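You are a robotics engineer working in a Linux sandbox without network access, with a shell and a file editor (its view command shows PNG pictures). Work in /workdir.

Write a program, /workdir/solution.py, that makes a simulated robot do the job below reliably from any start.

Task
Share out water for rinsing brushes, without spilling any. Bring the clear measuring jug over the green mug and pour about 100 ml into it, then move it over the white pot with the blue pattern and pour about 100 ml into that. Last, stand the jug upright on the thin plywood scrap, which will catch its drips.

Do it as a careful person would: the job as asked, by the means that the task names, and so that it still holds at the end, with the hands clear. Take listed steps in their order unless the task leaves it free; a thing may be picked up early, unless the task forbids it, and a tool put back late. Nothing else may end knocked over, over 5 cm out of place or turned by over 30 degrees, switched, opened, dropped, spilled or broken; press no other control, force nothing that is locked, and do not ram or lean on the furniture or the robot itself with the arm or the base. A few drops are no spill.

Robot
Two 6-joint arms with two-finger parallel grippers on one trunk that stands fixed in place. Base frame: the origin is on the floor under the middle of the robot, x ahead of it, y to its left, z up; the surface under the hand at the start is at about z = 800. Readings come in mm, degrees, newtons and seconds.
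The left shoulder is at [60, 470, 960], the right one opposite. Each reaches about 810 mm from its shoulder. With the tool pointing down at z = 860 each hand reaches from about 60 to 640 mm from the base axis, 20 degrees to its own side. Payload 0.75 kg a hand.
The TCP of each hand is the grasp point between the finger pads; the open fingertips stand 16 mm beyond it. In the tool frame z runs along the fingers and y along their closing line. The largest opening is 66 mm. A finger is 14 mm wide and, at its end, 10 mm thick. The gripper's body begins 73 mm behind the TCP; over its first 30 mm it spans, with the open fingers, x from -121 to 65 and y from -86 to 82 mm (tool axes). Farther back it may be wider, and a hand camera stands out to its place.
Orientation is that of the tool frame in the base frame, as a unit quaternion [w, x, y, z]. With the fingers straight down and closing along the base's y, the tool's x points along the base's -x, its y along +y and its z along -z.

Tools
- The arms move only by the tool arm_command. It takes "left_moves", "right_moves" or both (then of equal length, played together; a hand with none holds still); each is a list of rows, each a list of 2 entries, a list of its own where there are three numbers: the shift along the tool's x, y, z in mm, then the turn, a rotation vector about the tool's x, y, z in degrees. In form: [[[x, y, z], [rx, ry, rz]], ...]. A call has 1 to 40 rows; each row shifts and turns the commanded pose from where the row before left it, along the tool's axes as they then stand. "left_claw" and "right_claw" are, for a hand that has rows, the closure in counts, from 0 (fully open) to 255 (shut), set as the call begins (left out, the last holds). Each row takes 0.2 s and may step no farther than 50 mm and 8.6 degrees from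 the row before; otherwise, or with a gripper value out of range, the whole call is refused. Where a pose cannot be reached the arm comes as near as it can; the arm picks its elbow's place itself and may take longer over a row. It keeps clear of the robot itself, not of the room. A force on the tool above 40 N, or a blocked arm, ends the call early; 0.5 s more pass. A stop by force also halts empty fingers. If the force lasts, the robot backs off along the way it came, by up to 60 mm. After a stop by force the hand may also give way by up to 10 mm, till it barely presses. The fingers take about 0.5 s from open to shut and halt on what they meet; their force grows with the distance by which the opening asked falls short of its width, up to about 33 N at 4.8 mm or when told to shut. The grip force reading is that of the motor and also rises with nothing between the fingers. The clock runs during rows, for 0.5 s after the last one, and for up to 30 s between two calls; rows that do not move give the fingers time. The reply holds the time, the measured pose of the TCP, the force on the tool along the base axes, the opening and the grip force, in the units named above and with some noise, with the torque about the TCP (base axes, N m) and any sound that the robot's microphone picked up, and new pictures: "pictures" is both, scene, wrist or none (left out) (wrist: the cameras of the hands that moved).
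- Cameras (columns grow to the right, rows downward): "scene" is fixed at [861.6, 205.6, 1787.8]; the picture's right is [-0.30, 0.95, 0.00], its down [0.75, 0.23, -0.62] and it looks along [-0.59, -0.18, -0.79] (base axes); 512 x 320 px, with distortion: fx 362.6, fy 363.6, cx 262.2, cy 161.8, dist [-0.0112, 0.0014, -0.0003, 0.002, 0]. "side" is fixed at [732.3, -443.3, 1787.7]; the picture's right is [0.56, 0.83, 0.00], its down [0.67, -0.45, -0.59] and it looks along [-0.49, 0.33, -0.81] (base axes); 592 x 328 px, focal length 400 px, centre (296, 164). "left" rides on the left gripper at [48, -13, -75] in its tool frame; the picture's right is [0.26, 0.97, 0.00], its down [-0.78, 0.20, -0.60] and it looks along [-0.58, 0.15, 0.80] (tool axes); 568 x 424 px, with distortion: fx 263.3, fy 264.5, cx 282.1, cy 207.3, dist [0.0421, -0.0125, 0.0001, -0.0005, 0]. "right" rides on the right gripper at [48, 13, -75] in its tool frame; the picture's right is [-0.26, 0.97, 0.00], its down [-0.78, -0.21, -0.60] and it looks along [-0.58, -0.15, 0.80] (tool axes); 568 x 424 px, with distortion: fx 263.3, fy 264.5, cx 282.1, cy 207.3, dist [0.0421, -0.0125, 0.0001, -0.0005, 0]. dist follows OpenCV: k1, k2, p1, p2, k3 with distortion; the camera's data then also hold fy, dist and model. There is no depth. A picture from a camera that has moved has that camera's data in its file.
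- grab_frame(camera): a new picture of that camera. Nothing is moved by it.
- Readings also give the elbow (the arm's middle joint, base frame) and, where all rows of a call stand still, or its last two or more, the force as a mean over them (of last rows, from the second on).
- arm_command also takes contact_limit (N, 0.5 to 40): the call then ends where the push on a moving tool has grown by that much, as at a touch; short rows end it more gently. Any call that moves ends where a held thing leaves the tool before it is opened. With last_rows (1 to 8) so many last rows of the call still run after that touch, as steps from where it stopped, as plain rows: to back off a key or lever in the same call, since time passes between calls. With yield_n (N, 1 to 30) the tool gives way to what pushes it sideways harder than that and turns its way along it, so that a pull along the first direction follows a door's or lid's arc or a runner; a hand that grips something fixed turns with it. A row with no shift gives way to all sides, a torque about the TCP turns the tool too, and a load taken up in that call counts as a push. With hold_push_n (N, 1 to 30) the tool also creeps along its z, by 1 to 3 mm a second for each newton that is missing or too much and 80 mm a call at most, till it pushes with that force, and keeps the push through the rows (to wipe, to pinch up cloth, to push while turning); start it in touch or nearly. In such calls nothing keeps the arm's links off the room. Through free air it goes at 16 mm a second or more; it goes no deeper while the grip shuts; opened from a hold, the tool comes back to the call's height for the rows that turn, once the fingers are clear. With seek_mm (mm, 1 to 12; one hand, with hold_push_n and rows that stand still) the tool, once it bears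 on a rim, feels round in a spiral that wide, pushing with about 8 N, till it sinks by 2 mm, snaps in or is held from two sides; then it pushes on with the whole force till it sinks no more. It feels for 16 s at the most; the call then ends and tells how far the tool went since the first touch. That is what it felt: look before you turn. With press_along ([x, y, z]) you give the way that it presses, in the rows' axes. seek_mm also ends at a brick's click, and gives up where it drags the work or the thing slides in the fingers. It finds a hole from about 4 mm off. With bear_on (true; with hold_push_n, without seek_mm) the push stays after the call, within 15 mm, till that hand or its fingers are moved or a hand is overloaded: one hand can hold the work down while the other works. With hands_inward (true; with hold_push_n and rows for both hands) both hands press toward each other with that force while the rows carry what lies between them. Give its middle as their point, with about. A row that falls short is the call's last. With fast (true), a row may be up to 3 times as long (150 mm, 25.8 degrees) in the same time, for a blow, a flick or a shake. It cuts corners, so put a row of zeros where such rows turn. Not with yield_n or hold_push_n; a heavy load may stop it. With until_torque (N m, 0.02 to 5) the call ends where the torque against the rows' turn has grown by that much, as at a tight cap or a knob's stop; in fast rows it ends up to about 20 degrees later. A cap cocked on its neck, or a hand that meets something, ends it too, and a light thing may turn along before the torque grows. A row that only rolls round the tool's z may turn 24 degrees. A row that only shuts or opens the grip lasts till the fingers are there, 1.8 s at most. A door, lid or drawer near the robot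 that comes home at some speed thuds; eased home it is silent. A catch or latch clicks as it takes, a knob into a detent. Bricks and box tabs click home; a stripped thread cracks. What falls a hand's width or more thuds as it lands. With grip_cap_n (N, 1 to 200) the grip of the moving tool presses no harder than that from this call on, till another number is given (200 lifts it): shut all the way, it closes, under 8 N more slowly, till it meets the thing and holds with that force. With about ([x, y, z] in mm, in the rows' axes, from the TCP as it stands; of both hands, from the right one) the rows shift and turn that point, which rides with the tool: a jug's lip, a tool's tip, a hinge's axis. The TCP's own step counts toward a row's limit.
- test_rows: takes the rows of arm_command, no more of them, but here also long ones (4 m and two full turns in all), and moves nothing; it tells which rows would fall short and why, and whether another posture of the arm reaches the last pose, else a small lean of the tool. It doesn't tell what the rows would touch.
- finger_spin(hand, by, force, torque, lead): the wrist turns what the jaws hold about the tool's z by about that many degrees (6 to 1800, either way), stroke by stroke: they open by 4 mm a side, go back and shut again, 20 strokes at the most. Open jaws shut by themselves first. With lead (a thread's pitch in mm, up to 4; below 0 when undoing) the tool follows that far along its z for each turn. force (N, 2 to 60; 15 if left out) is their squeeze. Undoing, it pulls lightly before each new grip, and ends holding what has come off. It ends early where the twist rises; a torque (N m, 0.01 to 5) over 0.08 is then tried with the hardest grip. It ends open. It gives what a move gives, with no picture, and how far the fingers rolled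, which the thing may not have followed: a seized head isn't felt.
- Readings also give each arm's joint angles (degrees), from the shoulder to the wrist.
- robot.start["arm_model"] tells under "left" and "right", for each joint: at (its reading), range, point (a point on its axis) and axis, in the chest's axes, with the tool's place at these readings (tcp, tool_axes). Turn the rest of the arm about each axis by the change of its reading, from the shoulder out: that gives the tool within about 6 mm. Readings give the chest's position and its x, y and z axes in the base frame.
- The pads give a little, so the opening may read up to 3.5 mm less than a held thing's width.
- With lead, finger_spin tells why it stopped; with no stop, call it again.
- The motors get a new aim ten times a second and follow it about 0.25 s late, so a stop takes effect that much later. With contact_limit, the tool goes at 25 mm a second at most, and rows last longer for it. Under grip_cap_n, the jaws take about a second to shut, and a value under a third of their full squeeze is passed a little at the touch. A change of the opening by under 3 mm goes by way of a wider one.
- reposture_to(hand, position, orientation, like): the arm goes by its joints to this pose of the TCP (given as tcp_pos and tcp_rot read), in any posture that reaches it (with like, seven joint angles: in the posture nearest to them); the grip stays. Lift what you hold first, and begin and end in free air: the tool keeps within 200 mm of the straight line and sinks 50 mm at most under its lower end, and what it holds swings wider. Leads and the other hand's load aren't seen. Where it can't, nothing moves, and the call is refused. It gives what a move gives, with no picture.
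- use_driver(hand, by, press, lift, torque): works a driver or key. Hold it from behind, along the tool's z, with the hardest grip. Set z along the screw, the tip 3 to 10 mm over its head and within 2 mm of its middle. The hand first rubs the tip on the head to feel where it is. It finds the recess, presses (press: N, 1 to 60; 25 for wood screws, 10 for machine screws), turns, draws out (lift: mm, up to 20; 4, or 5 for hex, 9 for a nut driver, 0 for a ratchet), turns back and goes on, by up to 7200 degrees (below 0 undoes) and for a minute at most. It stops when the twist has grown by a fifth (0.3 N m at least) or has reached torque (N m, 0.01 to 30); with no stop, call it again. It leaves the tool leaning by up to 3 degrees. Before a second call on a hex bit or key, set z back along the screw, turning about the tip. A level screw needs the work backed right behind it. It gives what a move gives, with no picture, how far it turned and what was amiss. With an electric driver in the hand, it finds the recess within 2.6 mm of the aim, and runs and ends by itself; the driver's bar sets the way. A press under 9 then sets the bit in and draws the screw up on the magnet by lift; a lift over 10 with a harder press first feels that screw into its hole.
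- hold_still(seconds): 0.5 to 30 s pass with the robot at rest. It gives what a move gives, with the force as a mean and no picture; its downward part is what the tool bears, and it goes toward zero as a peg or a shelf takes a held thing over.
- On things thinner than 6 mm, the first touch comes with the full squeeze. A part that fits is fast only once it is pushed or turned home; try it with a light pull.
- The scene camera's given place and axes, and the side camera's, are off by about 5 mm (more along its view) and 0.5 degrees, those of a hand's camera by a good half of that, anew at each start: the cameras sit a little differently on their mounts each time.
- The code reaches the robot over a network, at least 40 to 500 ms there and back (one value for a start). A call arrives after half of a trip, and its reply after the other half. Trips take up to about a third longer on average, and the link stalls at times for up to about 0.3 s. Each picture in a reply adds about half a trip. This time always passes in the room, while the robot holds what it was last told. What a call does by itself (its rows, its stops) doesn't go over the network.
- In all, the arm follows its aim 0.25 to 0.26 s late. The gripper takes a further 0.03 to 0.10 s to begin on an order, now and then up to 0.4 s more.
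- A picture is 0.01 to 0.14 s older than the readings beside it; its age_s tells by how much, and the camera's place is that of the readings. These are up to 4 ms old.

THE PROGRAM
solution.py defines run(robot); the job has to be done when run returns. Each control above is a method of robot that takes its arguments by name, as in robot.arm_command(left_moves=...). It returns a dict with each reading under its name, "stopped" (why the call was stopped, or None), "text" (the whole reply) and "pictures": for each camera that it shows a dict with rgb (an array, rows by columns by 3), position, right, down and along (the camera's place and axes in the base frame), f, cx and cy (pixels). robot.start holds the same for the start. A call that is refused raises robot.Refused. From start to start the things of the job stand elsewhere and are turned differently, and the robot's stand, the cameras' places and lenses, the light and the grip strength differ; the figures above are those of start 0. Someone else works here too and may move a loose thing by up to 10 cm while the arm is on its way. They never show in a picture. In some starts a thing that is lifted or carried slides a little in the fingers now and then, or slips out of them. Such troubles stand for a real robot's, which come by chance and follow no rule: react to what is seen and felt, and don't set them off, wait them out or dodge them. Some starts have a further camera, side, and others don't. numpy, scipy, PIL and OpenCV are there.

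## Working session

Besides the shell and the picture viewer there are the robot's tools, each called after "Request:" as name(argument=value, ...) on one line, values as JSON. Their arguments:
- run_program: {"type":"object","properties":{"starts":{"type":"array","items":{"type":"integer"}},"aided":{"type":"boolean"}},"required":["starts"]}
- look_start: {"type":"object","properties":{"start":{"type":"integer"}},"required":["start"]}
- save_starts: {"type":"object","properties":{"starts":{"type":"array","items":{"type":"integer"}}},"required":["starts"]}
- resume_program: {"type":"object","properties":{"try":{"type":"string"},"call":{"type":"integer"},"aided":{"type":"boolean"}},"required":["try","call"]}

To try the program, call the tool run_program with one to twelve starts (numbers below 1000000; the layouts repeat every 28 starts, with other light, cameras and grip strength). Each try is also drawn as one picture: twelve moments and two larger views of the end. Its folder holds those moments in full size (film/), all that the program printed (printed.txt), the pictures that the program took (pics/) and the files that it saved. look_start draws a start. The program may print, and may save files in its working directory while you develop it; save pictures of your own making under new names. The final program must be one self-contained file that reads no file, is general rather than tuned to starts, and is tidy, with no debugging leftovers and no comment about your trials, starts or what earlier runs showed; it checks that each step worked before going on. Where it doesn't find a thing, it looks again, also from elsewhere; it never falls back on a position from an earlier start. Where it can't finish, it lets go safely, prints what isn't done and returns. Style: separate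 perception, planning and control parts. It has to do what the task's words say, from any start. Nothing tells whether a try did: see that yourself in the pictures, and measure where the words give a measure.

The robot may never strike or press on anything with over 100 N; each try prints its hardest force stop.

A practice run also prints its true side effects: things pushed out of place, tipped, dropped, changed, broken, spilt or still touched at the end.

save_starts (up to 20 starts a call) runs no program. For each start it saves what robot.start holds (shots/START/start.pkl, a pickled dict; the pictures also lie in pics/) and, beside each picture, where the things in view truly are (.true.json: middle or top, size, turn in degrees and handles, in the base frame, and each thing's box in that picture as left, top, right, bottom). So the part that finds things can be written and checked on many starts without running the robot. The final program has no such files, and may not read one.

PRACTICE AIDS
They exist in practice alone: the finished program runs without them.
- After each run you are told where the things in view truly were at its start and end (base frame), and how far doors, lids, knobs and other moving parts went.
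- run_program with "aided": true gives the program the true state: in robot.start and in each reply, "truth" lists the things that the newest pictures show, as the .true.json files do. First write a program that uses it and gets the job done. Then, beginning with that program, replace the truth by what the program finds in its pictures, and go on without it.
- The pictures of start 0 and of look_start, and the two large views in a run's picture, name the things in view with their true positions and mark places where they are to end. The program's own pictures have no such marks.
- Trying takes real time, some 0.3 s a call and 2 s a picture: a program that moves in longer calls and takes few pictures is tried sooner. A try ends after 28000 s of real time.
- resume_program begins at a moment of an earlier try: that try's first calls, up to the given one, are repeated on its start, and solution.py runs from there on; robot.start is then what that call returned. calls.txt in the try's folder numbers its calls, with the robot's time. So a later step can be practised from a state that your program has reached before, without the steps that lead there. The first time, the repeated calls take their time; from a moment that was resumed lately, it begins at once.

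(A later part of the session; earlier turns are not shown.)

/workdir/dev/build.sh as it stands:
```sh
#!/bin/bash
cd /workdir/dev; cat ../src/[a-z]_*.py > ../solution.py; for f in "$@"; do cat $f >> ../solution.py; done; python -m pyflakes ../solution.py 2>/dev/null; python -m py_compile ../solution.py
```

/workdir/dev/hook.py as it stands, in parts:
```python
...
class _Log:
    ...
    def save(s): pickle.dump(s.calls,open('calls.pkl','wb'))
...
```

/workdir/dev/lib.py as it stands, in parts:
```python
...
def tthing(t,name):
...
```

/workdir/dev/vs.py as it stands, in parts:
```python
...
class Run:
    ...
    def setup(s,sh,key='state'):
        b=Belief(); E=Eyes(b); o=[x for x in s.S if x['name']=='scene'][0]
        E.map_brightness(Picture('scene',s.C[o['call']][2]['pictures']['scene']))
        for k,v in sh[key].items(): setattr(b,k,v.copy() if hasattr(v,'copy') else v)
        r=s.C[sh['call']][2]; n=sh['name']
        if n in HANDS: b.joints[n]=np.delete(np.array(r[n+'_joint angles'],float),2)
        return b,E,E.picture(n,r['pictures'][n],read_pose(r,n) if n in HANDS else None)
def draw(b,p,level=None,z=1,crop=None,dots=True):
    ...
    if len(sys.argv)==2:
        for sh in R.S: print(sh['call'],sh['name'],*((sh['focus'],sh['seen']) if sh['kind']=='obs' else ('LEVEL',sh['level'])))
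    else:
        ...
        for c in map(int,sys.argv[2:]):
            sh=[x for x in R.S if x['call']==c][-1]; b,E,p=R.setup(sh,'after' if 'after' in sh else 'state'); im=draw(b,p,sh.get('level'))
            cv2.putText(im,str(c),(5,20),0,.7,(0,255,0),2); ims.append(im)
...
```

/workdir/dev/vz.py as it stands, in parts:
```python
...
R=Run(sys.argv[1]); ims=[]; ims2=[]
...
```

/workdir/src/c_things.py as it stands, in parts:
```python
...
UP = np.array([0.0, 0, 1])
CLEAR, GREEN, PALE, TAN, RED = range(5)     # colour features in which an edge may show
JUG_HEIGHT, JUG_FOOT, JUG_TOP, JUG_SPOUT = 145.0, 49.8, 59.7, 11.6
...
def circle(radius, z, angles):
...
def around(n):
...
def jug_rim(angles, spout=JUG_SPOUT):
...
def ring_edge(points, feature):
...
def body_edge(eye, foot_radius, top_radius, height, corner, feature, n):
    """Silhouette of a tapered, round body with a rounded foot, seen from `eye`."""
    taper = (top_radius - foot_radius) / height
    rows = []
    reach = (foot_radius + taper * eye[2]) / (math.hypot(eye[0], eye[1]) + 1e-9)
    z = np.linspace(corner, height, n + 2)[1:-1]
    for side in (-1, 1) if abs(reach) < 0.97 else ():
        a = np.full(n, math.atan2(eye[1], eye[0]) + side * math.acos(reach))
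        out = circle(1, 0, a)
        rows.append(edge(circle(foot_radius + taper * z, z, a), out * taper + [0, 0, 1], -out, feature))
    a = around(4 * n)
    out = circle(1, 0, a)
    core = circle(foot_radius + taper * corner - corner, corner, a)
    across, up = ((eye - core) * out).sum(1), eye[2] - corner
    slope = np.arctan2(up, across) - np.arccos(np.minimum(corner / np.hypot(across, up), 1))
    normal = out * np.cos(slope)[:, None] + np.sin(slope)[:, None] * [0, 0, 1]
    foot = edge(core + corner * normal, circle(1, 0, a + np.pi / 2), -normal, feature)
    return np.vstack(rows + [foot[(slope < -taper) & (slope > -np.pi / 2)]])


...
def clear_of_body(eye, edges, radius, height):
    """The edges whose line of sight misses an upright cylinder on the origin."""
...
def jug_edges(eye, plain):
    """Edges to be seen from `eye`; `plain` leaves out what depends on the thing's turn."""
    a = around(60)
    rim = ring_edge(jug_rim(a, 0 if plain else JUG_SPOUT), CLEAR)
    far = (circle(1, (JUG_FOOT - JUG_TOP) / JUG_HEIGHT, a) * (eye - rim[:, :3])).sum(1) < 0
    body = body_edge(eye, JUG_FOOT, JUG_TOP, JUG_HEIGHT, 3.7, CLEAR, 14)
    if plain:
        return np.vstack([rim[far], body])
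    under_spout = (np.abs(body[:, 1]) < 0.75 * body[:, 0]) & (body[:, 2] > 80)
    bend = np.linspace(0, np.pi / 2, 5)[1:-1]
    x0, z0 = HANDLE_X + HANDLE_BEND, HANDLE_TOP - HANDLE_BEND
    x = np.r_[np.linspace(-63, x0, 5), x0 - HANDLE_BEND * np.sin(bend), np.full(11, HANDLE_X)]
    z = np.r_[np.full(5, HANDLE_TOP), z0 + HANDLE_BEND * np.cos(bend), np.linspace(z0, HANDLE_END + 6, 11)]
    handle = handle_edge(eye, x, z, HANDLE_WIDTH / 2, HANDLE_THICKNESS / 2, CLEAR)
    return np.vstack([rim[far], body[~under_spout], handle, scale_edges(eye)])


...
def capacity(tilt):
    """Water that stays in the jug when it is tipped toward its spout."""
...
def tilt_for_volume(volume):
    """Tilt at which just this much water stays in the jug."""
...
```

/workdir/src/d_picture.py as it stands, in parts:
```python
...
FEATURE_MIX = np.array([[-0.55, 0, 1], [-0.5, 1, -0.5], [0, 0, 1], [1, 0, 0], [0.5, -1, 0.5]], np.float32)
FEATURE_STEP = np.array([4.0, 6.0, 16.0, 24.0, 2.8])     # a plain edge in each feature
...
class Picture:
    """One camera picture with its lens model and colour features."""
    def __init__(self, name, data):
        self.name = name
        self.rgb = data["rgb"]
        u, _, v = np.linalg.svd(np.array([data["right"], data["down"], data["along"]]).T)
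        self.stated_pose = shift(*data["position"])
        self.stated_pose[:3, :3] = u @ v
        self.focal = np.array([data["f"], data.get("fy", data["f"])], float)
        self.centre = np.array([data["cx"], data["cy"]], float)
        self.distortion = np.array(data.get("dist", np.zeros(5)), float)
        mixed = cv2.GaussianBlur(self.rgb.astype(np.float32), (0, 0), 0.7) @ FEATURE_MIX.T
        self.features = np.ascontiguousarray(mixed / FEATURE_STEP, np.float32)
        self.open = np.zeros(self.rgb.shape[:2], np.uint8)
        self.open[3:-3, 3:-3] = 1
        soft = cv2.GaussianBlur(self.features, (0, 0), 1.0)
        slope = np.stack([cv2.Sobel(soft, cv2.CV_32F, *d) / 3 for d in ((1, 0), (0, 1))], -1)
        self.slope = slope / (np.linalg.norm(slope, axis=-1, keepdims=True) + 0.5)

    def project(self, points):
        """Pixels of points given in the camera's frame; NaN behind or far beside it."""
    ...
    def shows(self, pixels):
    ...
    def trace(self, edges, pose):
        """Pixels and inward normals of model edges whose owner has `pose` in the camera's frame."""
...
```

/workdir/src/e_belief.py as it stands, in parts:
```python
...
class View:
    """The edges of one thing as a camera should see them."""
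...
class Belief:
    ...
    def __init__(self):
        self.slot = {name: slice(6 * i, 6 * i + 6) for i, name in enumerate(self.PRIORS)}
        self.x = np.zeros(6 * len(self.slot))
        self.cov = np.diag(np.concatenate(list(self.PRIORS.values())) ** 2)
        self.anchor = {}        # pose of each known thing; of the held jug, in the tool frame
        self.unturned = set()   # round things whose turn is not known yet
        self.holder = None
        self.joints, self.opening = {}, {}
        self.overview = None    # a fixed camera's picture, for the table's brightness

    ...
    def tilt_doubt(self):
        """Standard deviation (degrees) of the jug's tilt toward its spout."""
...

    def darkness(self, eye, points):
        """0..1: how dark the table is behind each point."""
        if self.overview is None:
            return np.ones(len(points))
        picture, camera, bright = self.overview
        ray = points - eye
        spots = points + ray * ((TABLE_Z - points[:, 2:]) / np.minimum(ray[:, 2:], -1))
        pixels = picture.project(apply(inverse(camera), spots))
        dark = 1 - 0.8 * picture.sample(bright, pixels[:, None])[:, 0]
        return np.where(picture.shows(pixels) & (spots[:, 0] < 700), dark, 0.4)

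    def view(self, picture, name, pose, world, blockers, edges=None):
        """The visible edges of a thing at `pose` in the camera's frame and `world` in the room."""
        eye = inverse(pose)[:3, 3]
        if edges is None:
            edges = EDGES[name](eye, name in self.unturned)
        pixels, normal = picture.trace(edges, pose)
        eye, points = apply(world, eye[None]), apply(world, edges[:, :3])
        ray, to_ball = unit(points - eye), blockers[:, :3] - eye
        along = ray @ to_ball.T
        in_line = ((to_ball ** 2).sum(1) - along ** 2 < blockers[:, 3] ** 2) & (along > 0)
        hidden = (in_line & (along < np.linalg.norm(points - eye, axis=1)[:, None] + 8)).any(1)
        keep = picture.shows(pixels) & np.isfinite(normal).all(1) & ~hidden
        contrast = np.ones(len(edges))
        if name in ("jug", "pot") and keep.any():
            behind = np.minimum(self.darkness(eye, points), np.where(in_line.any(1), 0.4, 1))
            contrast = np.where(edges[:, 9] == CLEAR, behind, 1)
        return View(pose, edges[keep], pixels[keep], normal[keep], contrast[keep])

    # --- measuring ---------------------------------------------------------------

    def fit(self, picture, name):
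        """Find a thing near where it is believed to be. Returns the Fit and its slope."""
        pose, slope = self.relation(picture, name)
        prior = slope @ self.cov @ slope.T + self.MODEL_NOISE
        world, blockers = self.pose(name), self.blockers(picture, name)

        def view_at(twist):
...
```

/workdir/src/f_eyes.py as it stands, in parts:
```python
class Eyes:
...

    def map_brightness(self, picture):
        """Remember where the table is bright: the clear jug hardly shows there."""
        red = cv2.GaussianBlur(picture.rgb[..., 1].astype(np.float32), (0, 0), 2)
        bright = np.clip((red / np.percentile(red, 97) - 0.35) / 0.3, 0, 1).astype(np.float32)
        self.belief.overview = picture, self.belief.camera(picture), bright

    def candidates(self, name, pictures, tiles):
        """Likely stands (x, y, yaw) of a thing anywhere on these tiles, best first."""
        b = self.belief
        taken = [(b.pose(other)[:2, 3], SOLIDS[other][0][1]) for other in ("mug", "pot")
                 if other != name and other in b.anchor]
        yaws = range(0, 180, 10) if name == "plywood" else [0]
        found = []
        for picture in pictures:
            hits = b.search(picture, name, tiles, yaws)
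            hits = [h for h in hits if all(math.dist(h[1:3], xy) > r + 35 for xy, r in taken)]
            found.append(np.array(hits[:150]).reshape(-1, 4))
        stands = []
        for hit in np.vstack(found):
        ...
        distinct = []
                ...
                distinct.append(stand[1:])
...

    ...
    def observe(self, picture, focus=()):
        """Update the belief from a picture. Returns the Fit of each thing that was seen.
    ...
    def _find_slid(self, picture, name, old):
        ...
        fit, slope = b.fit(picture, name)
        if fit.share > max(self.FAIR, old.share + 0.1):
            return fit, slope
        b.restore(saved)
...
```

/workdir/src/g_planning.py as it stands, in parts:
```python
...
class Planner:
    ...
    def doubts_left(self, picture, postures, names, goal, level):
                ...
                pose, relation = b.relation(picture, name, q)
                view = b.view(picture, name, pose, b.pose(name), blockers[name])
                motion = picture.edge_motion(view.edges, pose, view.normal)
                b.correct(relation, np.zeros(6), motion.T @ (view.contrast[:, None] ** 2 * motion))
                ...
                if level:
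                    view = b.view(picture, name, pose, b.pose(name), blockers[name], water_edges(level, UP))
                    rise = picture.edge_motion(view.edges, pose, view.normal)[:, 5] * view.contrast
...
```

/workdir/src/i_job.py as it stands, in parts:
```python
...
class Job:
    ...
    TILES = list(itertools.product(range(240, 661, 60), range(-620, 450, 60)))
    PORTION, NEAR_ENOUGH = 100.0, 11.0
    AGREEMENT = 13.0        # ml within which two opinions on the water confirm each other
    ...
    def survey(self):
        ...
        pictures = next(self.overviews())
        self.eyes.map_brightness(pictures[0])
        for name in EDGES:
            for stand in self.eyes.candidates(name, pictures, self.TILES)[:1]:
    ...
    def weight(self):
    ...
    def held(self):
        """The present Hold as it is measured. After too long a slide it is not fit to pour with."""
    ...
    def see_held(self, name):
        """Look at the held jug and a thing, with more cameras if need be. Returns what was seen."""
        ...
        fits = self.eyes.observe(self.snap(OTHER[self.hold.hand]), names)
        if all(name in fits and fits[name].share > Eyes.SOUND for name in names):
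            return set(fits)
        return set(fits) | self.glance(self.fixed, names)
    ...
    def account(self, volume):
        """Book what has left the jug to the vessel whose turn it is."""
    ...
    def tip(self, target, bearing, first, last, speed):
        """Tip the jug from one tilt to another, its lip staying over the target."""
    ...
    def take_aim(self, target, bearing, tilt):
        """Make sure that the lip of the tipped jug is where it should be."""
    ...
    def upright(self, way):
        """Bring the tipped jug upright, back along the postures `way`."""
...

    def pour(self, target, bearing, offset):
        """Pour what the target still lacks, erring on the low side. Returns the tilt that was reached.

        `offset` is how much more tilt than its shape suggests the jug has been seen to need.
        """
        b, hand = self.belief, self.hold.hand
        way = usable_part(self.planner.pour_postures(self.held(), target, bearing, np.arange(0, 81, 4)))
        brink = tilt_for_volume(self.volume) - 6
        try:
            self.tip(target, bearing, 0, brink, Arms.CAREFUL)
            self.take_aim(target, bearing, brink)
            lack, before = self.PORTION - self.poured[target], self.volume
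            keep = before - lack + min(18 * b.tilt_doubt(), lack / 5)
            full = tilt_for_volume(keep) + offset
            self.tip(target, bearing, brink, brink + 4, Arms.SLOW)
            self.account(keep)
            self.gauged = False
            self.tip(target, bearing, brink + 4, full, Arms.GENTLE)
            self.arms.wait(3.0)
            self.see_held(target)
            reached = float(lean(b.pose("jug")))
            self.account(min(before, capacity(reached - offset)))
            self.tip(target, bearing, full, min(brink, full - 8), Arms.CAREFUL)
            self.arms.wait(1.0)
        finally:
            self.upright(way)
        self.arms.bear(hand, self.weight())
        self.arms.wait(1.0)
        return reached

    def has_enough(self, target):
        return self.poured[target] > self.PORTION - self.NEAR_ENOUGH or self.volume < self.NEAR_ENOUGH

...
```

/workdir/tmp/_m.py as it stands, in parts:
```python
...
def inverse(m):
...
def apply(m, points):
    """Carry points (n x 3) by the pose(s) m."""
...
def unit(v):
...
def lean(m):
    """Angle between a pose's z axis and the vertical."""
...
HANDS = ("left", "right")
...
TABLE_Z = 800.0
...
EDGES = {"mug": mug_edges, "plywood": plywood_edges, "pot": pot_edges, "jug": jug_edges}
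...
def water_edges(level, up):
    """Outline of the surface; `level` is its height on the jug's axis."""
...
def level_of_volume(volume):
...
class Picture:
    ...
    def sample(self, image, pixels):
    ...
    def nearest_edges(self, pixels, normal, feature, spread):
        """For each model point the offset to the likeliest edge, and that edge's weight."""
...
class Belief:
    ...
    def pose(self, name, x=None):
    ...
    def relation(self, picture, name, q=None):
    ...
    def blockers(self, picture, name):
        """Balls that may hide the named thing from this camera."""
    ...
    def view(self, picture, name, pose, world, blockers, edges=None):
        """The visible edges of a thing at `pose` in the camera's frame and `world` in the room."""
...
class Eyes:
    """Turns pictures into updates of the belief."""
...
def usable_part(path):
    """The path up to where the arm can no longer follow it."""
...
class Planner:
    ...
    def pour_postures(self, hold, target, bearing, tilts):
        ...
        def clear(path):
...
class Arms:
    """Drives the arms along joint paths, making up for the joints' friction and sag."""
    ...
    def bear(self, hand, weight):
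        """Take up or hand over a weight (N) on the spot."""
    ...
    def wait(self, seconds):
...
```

View /workdir/tmp/a.png

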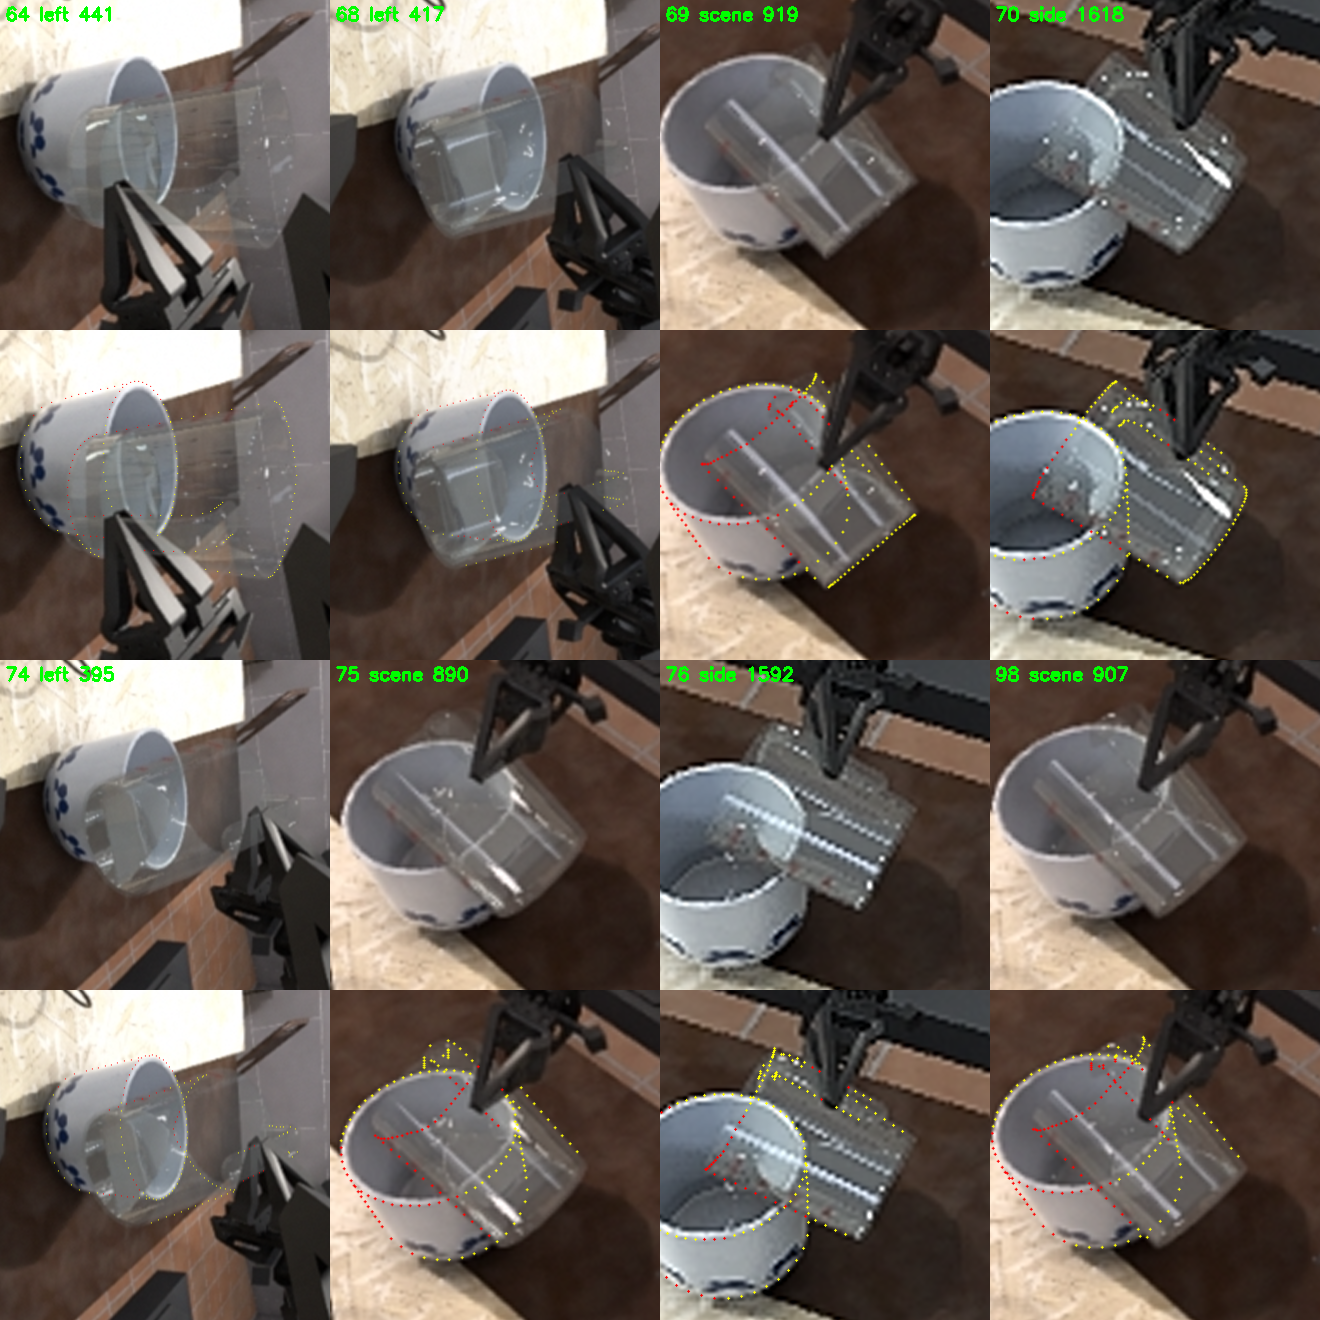

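```bash
cd /workdir; python - <<'EOF'
p='src/c_things.py'; s=open(p).read()
s=s.replace('''    across, up = ((eye - core) * out).sum(1), eye[2] - corner
    slope = np.arctan2(up, across) - np.arccos(np.minimum(corner / np.hypot(across, up), 1))
''','''    across, up = ((eye - core) * out).sum(1), eye[2] - corner
    slope = np.arctan2(up, across) - np.sign(up) * np.arccos(np.minimum(corner / np.hypot(across, up), 1))
''')
open(p,'w').write(s)
EOF
cd dev; cat > r1.py <<'EOF'
# response of rim parts, by eye elevation
from vs import *
rows=[]
for run in sorted(glob.glob('/workdir/runs/0[12]*')):
    run=run.split('/')[-1]
    try: R=Run(run)
    except Exception as e: continue
    if int(run[:3])<17: continue
    for sh in R.S:
        if sh['kind']!='obs' or 'jug' not in sh['seen'] or sh['seen']['jug'][0]<0.7 or 'jug' in sh['after']['unturned']: continue
        b,E,p=R.setup(sh,'after'); pose=b.relation(p,'jug')[0]; eye=inverse(pose)[:3,3]
        a=around(60); rim=ring_edge(jug_rim(a),CLEAR)
        far=(circle(1,(JUG_FOOT-JUG_TOP)/JUG_HEIGHT,a)*(eye-rim[:,:3])).sum(1)<0
        rim[:,6:9]=[0,0,-1]
        el=np.degrees(np.arctan2(eye[2]-145,np.hypot(*eye[:2]))); out=[]
        for part in (far,~far):
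            v=b.view(p,'jug',pose,b.pose('jug'),b.blockers(p,'jug'),rim[part]); k=v.contrast>.7
            if k.sum()<8: out+=[np.nan]*2; continue
            off,f=p.nearest_edges(v.pixels[k],v.normal[k],v.edges[k,9],1); ok=(abs(off)<.9)&(f>.3)
            out+=[ok.mean(),np.median(off[f>.3]) if (f>.3).any() else np.nan]
        rows.append([p.name in HANDS,el,*out])
rows=np.array(rows,float); np.set_printoptions(precision=2)
for h in (1,0):
    for lo in range(-90,90,15):
        k=(rows[:,0]==h)&(rows[:,1]>=lo)&(rows[:,1]<lo+15)
        if k.sum(): print(h,lo,k.sum(),np.nanmean(rows[k,2:],0))
EOF
python r1.py 2>&1 | grep -v Warn | tail -30
```

```text
  if k.sum(): print(h,lo,k.sum(),np.nanmean(rows[k,2:],0))
1 -30 5 [ 0.12 -0.66   nan   nan]
1 -15 22 [ 0.   -1.79   nan   nan]
1 0 26 [ 0.75  0.13  0.3  -0.76]
1 15 21 [ 0.81 -0.04  0.14 -0.99]
1 30 16 [ 0.68  0.05  0.11 -0.56]
1 45 14 [ 0.74  0.37  0.04 -1.36]
1 60 16 [ 0.58  0.42  0.01 -1.42]
1 75 1 [0.58 0.09  nan  nan]
0 -15 1 [ 0.87 -0.13  0.86 -0.09]
0 0 2 [ 0.87  0.05  0.33 -1.2 ]
0 30 11 [ 0.77  0.02  0.38 -0.81]
0 45 31 [ 0.84 -0.1   0.09 -1.03]
```

```bash
cd /workdir; python - <<'EOF'
p='src/c_things.py'; s=open(p).read()
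old='''    rim = ring_edge(jug_rim(a, 0 if plain else JUG_SPOUT), CLEAR)
    far = (circle(1, (JUG_FOOT - JUG_TOP) / JUG_HEIGHT, a) * (eye - rim[:, :3])).sum(1) < 0
    body = body_edge(eye, JUG_FOOT, JUG_TOP, JUG_HEIGHT, 3.7, CLEAR, 14)
    if plain:
        return np.vstack([rim[far], body])
'''
new='''    rim = ring_edge(jug_rim(a, 0 if plain else JUG_SPOUT), CLEAR)
    rim[:, 6:9] -= UP
    far = (circle(1, (JUG_FOOT - JUG_TOP) / JUG_HEIGHT, a) * (eye - rim[:, :3])).sum(1) < 0
    rim = rim[far == (eye[2] > JUG_HEIGHT)]
    body = body_edge(eye, JUG_FOOT, JUG_TOP, JUG_HEIGHT, 3.7, CLEAR, 14)
    if plain:
        return np.vstack([rim, body])
'''
assert old in s; s=s.replace(old,new).replace("np.vstack([rim[far], body[~under_spout]","np.vstack([rim, body[~under_spout]")
open(p,'w').write(s)
EOF
cd dev; cat > r2.py <<'EOF'
# response of the handle over / clear of the body, and of edges against the picture's own background
from vs import *
rows=[]; pts=[]
for run in sorted(glob.glob('/workdir/runs/0[12]*')):
    run=run.split('/')[-1]
    try: R=Run(run)
    except Exception as e: continue
    if int(run[:3])<17: continue
    for sh in R.S:
        if sh['kind']!='obs' or 'jug' not in sh['seen'] or sh['seen']['jug'][0]<0.7 or 'jug' in sh['after']['unturned']: continue
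        b,E,p=R.setup(sh,'after'); pose=b.relation(p,'jug')[0]; eye=inverse(pose)[:3,3]
        v=b.view(p,'jug',pose,b.pose('jug'),b.blockers(p,'jug'))
        if len(v.edges)<10: continue
        off,f=p.nearest_edges(v.pixels,v.normal,v.edges[:,9],1); ok=(abs(off)<.9)&(f>.3)
        H=(v.edges[:,0]<-61); e=np.column_stack([v.edges,np.arange(len(v.edges))]); clear=np.zeros(len(e),bool); clear[clear_of_body(eye,e,56,145)[:,-1].astype(int)]=True
        kind=np.where(v.edges[:,9]==RED,3,np.where(H,np.where(clear,1,2),0))
        rgb=cv2.GaussianBlur(p.rgb.astype(np.float32),(0,0),1); bg=p.sample(rgb,(v.pixels-3*v.normal)[:,None])[:,0]
        pts.append(np.column_stack([np.full(len(ok),p.name in HANDS),kind,v.contrast,ok,bg]))
P=np.vstack(pts); np.save('/workdir/tmp/P.npy',P); np.set_printoptions(precision=2)
for h in (1,0):
    for kind in range(4):
        k=(P[:,0]==h)&(P[:,1]==kind); print(h,kind,[(int((k&m).sum()),round(P[k&m,3].mean(),2)) for m in (P[:,2]>.7,(P[:,2]<=.7)&(P[:,2]>.35),P[:,2]<=.35) if (k&m).any()])
for h in (1,0):
    k=(P[:,0]==h)&(P[:,1]==0); c=P[:,6]
    print(h,[(lo,int((k&(c>=lo)&(c<lo+20)).sum()),round(P[k&(c>=lo)&(c<lo+20),3].mean(),2)) for lo in range(0,240,20) if (k&(c>=lo)&(c<lo+20)).any()])
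EOF
python r2.py 2>&1 | sed 's/np.float64//g'; python vz.py 020_start14 64 68 69 70 74 75 76 98
```

```text
1 0 [(5449, (0.79)), (2343, (0.45)), (589, (0.3))]
1 1 [(1346, (0.54)), (1169, (0.4)), (45, (0.47))]
1 2 [(281, (0.49)), (397, (0.29)), (24, (0.5))]
1 3 [(5258, (0.79))]
0 0 [(3009, (0.94)), (677, (0.59)), (81, (0.48))]
0 1 [(756, (0.73)), (278, (0.55))]
0 2 [(449, (0.74)), (69, (0.54))]
0 3 []
1 [(0, 244, (0.91)), (20, 1786, (0.81)), (40, 1864, (0.81)), (60, 1320, (0.78)), (80, 983, (0.7)), (100, 617, (0.5)), (120, 446, (0.42)), (140, 411, (0.21)), (160, 278, (0.13)), (180, 136, (0.14)), (200, 120, (0.08)), (220, 96, (0.01))]
0 [(0, 193, (0.99)), (20, 1849, (0.98)), (40, 800, (0.94)), (60, 363, (0.74)), (80, 305, (0.6)), (100, 113, (0.35)), (120, 57, (0.09)), (140, 29, (0.28)), (160, 31, (0.0)), (180, 26, (0.12)), (200, 1, (0.0))]
```

```bash
cd /workdir; python - <<'EOF'
p='src/d_picture.py'; s=open(p).read()
old='''        mixed = cv2.GaussianBlur(self.rgb.astype(np.float32), (0, 0), 0.7) @ FEATURE_MIX.T
        self.features = np.ascontiguousarray(mixed / FEATURE_STEP, np.float32)
'''
new='''        smooth = cv2.GaussianBlur(self.rgb.astype(np.float32), (0, 0), 0.7)
        self.features = np.ascontiguousarray(smooth @ FEATURE_MIX.T / FEATURE_STEP, np.float32)
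        self.dark = np.clip((150 - smooth[..., 2]) / 75, 0.1, 1)    # the clear jug shows only against the dark
'''
assert old in s; s=s.replace(old,new); open(p,'w').write(s)
p='src/e_belief.py'; s=open(p).read()
old=s[s.index('    def darkness(self'):s.index('    # --- measuring ---')]
new='''    def darkness(self, eye, points):
        """0..1: how dark the table is behind each point."""
        picture, camera = self.overview
        ray = points - eye
        spots = points + ray * ((TABLE_Z - points[:, 2:]) / np.minimum(ray[:, 2:], -1))
        pixels = picture.project(apply(inverse(camera), spots))
        known = picture.shows(pixels) & (np.abs(spots[:, :2] - [300, 0]) < [400, 700]).all(1)
        return np.where(known, picture.sample(picture.dark, pixels[:, None])[:, 0], 0.3)

    def view(self, picture, name, pose, world, blockers, edges=None, foreseen=False):
        """The visible edges of a thing at `pose` in the camera's frame and `world` in the room.

        A `foreseen` view is from a place where the camera has not been yet.
        """
        eye = inverse(pose)[:3, 3]
        if edges is None:
            edges = EDGES[name](eye, name in self.unturned)
        pixels, normal = picture.trace(edges, pose)
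        eye, points = apply(world, eye[None]), apply(world, edges[:, :3])
        ray, to_ball = unit(points - eye), blockers[:, :3] - eye
        along = ray @ to_ball.T
        in_line = ((to_ball ** 2).sum(1) - along ** 2 < blockers[:, 3] ** 2) & (along > 0)
        hidden = (in_line & (along < np.linalg.norm(points - eye, axis=1)[:, None] + 8)).any(1)
        keep = picture.shows(pixels) & np.isfinite(normal).all(1) & ~hidden
        if foreseen:
            behind = np.minimum(self.darkness(eye, points), np.where(in_line.any(1), 0.3, 1))
        else:
            behind = picture.sample(picture.dark, (pixels - 3 * normal)[:, None])[:, 0]
        contrast = np.where(edges[:, 9] == CLEAR, behind, 1)
        return View(pose, edges[keep], pixels[keep], normal[keep], contrast[keep])

'''
s=s.replace(old,new).replace("self.overview = None    # a fixed camera's picture, for the table's brightness","self.overview = None    # a fixed camera's picture of the table, and that camera's pose"); open(p,'w').write(s)
p='src/f_eyes.py'; s=open(p).read()
old=s[s.index('    def map_brightness'):s.index('    def candidates')]
s=s.replace(old,'')
old='''        if fit.share > max(self.FAIR, old.share + 0.1):
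'''
new='''        if fit.share > max(self.SOUND, old.share + 0.1) and fit.matched > old.matched + 8:
'''
assert old in s; s=s.replace(old,new); open(p,'w').write(s)
p='src/i_job.py'; s=open(p).read()
old="        self.eyes.map_brightness(pictures[0])\n"
new="        self.belief.overview = pictures[0], self.belief.camera(pictures[0])\n"
assert old in s; s=s.replace(old,new); open(p,'w').write(s)
p='src/g_planning.py'; s=open(p).read()
s=s.replace("view = b.view(picture, name, pose, b.pose(name), blockers[name])\n","view = b.view(picture, name, pose, b.pose(name), blockers[name], foreseen=True)\n")
s=s.replace("view = b.view(picture, name, pose, b.pose(name), blockers[name], water_edges(level, UP))","view = b.view(picture, name, pose, b.pose(name), blockers[name], water_edges(level, UP), True)")
open(p,'w').write(s)
p='dev/vs.py'; s=open(p).read()
s=s.replace("E.map_brightness(Picture('scene',s.C[o['call']][2]['pictures']['scene']))","o=Picture('scene',s.C[o['call']][2]['pictures']['scene']); b.overview=o,b.camera(o)")
s=s.replace("('LEVEL',sh['level'])","('LEVEL',sh.get('volume'))").replace("draw(b,p,sh.get('level'))","draw(b,p,sh.get('volume') and level_of_volume(sh['volume']))")
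open(p,'w').write(s)
EOF
cd dev; cat > r3.py <<'EOF'
# re-observe held-jug shots from their saved priors
from vs import *
R=Run(sys.argv[1]); allobs=len(sys.argv)>2
for sh in R.S:
    if sh['kind']!='obs' or not (allobs or sh['state']['holder']): continue
    b,E,p=R.setup(sh); r=R.C[sh['call']][2]; t=r.get('truth') and tthing(r,'jug')
    l0=lean(b.pose('jug')) if 'jug' in b.anchor else 0; fit=b.fit(p,'jug')[0]; seen=E.observe(p,sh['focus'])
    print(sh['call'],p.name,'old',sh['seen'].get('jug'),'new',(round(fit.share,2),round(fit.expected)),{k:(round(f.share,2),round(f.expected)) for k,f in seen.items()},'lean %.1f -> %.1f'%(l0,lean(b.pose('jug'))),'true',t and t.get('tilt'),'sd %.2f'%b.tilt_doubt())
EOF
python r3.py 020_start14;  python vz.py 020_start14 64 68 69 70 74 75 76 98
```

```text
42 scene old (0.73, 79) new (0.72, 108) {'mug': (0.78, 96), 'plywood': (0.86, 65), 'pot': (0.94, 65), 'jug': (0.72, 108)} lean 0.3 -> 0.8 true 1 sd 0.64
43 side old (0.8, 88) new (0.77, 105) {'mug': (0.87, 97), 'plywood': (0.9, 61), 'pot': (0.98, 73), 'jug': (0.77, 106)} lean 0.8 -> 0.7 true 1 sd 0.61
46 left old (0.86, 107) new (0.85, 115) {'mug': (0.73, 89), 'plywood': (0.98, 48), 'pot': (0.64, 44), 'jug': (0.83, 114)} lean 0.4 -> 0.3 true 0 sd 0.39
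48 left old (0.73, 140) new (0.74, 139) {'mug': (0.74, 89), 'plywood': (0.98, 47), 'pot': (0.65, 44), 'jug': (0.75, 139)} lean 52.8 -> 52.2 true 52 sd 0.33
52 left old (0.72, 139) new (0.73, 145) {'mug': (0.7, 89), 'plywood': (0.98, 47), 'jug': (0.73, 145)} lean 64.3 -> 64.4 true 64 sd 0.31
58 left old (0.88, 113) new (0.88, 122) {'mug': (0.73, 89), 'plywood': (0.98, 47), 'pot': (0.69, 44), 'jug': (0.88, 122)} lean 1.3 -> 0.8 true 1 sd 0.33
64 left old None new (0.62, 66) {'pot': (0.7, 42), 'jug': (0.61, 66)} lean 0.1 -> 0.4 true 0 sd 0.46
65 scene old (0.76, 86) new (0.67, 98) {'mug': (0.66, 29), 'pot': (0.82, 61), 'jug': (0.68, 98)} lean 0.1 -> 0.6 true 0 sd 0.71
66 side old (0.84, 91) new (0.85, 102) {'mug': (0.86, 90), 'plywood': (0.86, 43), 'pot': (0.91, 67), 'jug': (0.85, 102)} lean 0.4 -> 0.5 true 0 sd 0.47
68 left old None new (0.64, 81) {'pot': (0.66, 52), 'jug': (0.63, 81)} lean 58.4 -> 59.2 true 58 sd 0.76
69 scene old None new (0.63, 89) {'mug': (0.68, 28), 'pot': (0.75, 48), 'jug': (0.66, 89)} lean 58.4 -> 57.9 true 58 sd 0.55
70 side old (0.76, 97) new (0.75, 96) {'mug': (0.88, 89), 'plywood': (0.88, 42), 'pot': (0.85, 65), 'jug': (0.76, 96)} lean 58.4 -> 58.7 true 58 sd 0.59
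74 left old None new (0.62, 64) {'pot': (0.68, 53), 'jug': (0.6, 63)} lean 71.2 -> 71.3 true 70 sd 0.89
75 scene old (0.62, 50) new (0.73, 99) {'mug': (0.69, 29), 'pot': (0.79, 52), 'jug': (0.73, 98)} lean 71.2 -> 71.0 true 70 sd 0.57
76 side old (0.59, 70) new (0.75, 97) {'mug': (0.9, 89), 'plywood': (0.85, 41), 'pot': (0.87, 61), 'jug': (0.75, 97)} lean 70.4 -> 70.1 true 70 sd 0.44
87 left old (0.76, 126) new (0.83, 134) {'jug': (0.83, 134)} lean 0.3 -> 1.4 true 1 sd 0.33
93 left old (0.54, 86) new (0.66, 62) {'pot': (0.7, 40), 'jug': (0.66, 62)} lean 0.8 -> 0.4 true 1 sd 0.42
94 scene old (0.82, 82) new (0.72, 94) {'mug': (0.67, 30), 'pot': (0.91, 62), 'jug': (0.73, 95)} lean 0.4 -> 0.5 true 1 sd 0.36
95 side old (0.84, 90) new (0.85, 102) {'mug': (0.87, 90), 'plywood': (0.86, 42), 'pot': (0.94, 68), 'jug': (0.85, 102)} lean 0.5 -> 0.6 true 1 sd 0.30
97 left old None new (0.5, 76) {'pot': (0.7, 54)} lean 64.2 -> 64.2 true 64 sd 1.05
98 scene old (0.53, 42) new (0.7, 89) {'mug': (0.72, 29), 'pot': (0.75, 51), 'jug': (0.7, 89)} lean 64.2 -> 64.2 true 64 sd 0.53
99 side old (0.66, 96) new (0.74, 91) {'mug': (0.88, 90), 'plywood': (0.86, 42), 'pot': (0.87, 63), 'jug': (0.77, 95)} lean 66.1 -> 64.4 true 64 sd 1.24
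101 left old None new (0.57, 63) {'pot': (0.74, 49), 'jug': (0.6, 63)} lean 64.6 -> 65.3 true 65 sd 0.94
102 scene old (0.58, 42) new (0.7, 88) {'mug': (0.69, 32), 'pot': (0.78, 51), 'jug': (0.7, 88)} lean 64.6 -> 65.2 true 65 sd 0.60
103 side old (0.83, 96) new (0.77, 92) {'mug': (0.88, 90), 'plywood': (0.85, 41), 'pot': (0.86, 63), 'jug': (0.77, 92)} lean 67.3 -> 68.1 true 65 sd 0.69
105 left old (0.52, 61) new (0.41, 57) {'pot': (0.68, 52)} lean 64.3 -> 64.3 true 64 sd 1.21
106 scene old None new (0.68, 88) {'mug': (0.71, 31), 'pot': (0.71, 53), 'jug': (0.71, 87)} lean 63.4 -> 68.2 true 64 sd 0.67
107 side old (0.84, 95) new (0.72, 93) {'mug': (0.85, 89), 'plywood': (0.85, 41), 'pot': (0.84, 63), 'jug': (0.84, 92)} lean 63.4 -> 62.5 true 64 sd 0.70
111 left old None new (0.69, 45) {'pot': (0.7, 52), 'jug': (0.67, 45)} lean 72.1 -> 71.3 true 73 sd 1.05
112 scene old (0.58, 48) new (0.67, 96) {'mug': (0.69, 29), 'pot': (0.79, 51), 'jug': (0.68, 96)} lean 72.1 -> 73.2 true 73 sd 0.62
113 side old (0.61, 68) new (0.7, 95) {'mug': (0.86, 88), 'plywood': (0.85, 40), 'pot': (0.88, 62), 'jug': (0.7, 96)} lean 71.3 -> 72.9 true 73 sd 0.60
124 left old (0.77, 126) new (0.75, 129) {'pot': (0.96, 29), 'jug': (0.76, 129)} lean 0.3 -> 2.8 true 3 sd 0.31
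126 left old (0.74, 135) new (0.79, 147) {'jug': (0.79, 147)} lean 3.0 -> 3.9 true 4 sd 0.35
130 left old (0.77, 86) new (0.76, 93) {'mug': (0.81, 78), 'plywood': (0.83, 69), 'pot': (0.64, 40), 'jug': (0.76, 93)} lean 0.4 -> 1.3 true 2 sd 0.30
131 scene old (0.83, 82) new (0.85, 104) {'mug': (0.76, 96), 'plywood': (0.85, 59), 'pot': (0.95, 65), 'jug': (0.85, 104)} lean 1.3 -> 1.5 true 2 sd 0.29
132 side old (0.87, 95) new (0.88, 107) {'mug': (0.92, 97), 'plywood': (1.0, 49), 'pot': (0.98, 73), 'jug': (0.86, 106)} lean 1.5 -> 1.6 true 2 sd 0.28
134 left old (0.84, 134) new (0.83, 151) {'mug': (0.81, 78), 'plywood': (0.65, 69), 'pot': (0.69, 43), 'jug': (0.83, 151)} lean 0.6 -> 0.4 true 0 sd 0.30
```

View /workdir/tmp/a.png

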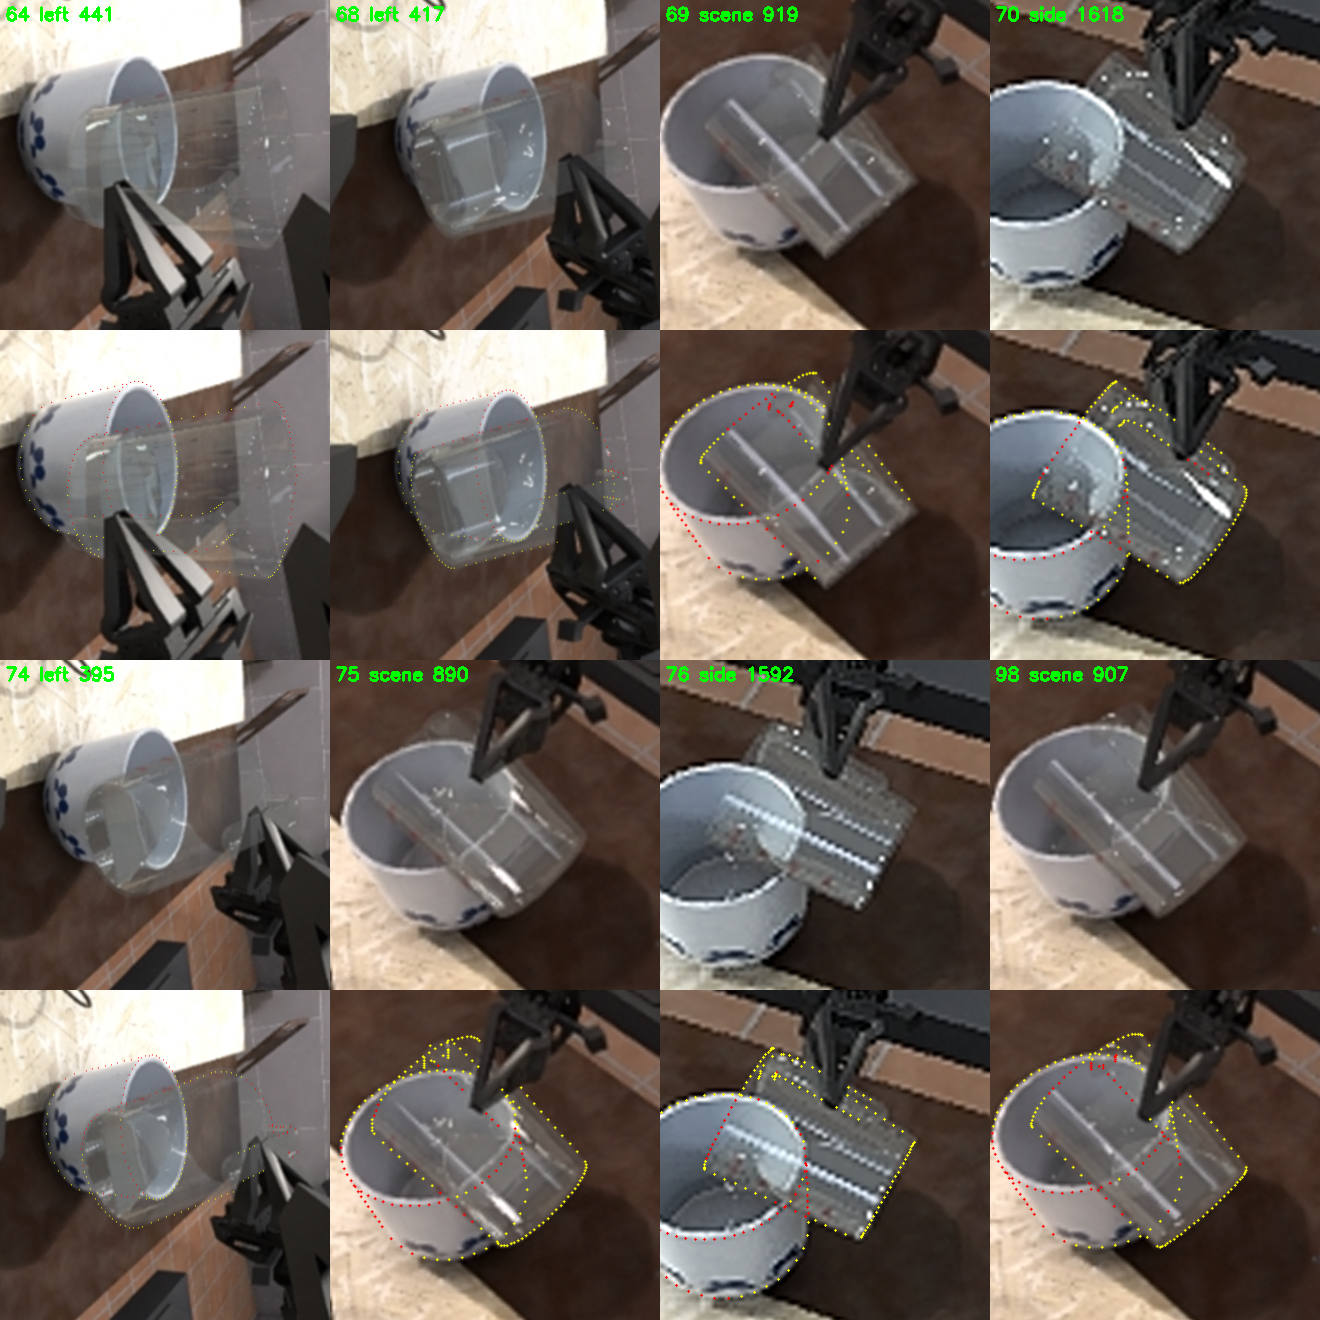

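```bash
cd /workdir; python - <<'EOF'
p='src/c_things.py'; s=open(p).read()
s=s.replace("np.arctan2(up, across) - np.sign(up) * np.arccos(","np.arctan2(up, across) - np.sign(eye[2]) * np.arccos(")
open(p,'w').write(s)
p='src/i_job.py'; s=open(p).read()
old=s[s.index("    def pour(self"):s.index("    def has_enough")]
new='''    def pour(self, target, bearing, offset):
        """Pour what the target still lacks, creeping up on the tilt for it. Returns the tilt reached.

        `offset` is how much more tilt than its shape suggests the jug has been seen to need.
        """
        b, hand, before = self.belief, self.hold.hand, self.volume
        way = usable_part(self.planner.pour_postures(self.held(), target, bearing, np.arange(0, 81, 4)))
        keep = before - (self.PORTION - self.poured[target])
        brink, full = tilt_for_volume(before) - 6, tilt_for_volume(keep) + offset
        try:
            self.tip(target, bearing, 0, brink, Arms.CAREFUL)
            self.take_aim(target, bearing, brink)
            self.tip(target, bearing, brink, brink + 4, Arms.SLOW)
            self.account(keep)
            self.gauged, reached = False, 0.0
            for first, last in itertools.pairwise((brink + 4, full - 1, full)):
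                self.tip(target, bearing, first, last, Arms.GENTLE)
                self.arms.wait(3.0)
                seen = self.see_held(target)
                reached = max(reached, float(lean(b.pose("jug"))))
                if reached > full - 0.4 or "jug" not in seen:
                    break
            self.account(min(before, capacity(reached - offset)))
            self.tip(target, bearing, last, min(brink, last - 8), Arms.CAREFUL)
            self.arms.wait(1.0)
        finally:
            self.upright(way)
        self.arms.bear(hand, self.weight())
        self.arms.wait(1.0)
        return reached

'''
s=s.replace(old,new)
old='''        if all(name in fits and fits[name].share > Eyes.SOUND for name in names):
'''
new='''        if all(name in fits and fits[name].share > Eyes.SOUND for name in names) and fits["jug"].matched > 75:
'''
assert old in s; s=s.replace(old,new).replace("PORTION, NEAR_ENOUGH = 100.0, 11.0","PORTION, NEAR_ENOUGH = 100.0, 13.0")
open(p,'w').write(s)
EOF
python --version; dev/build.sh hook.py y1.py
```

```text
Python 3.13.15
```

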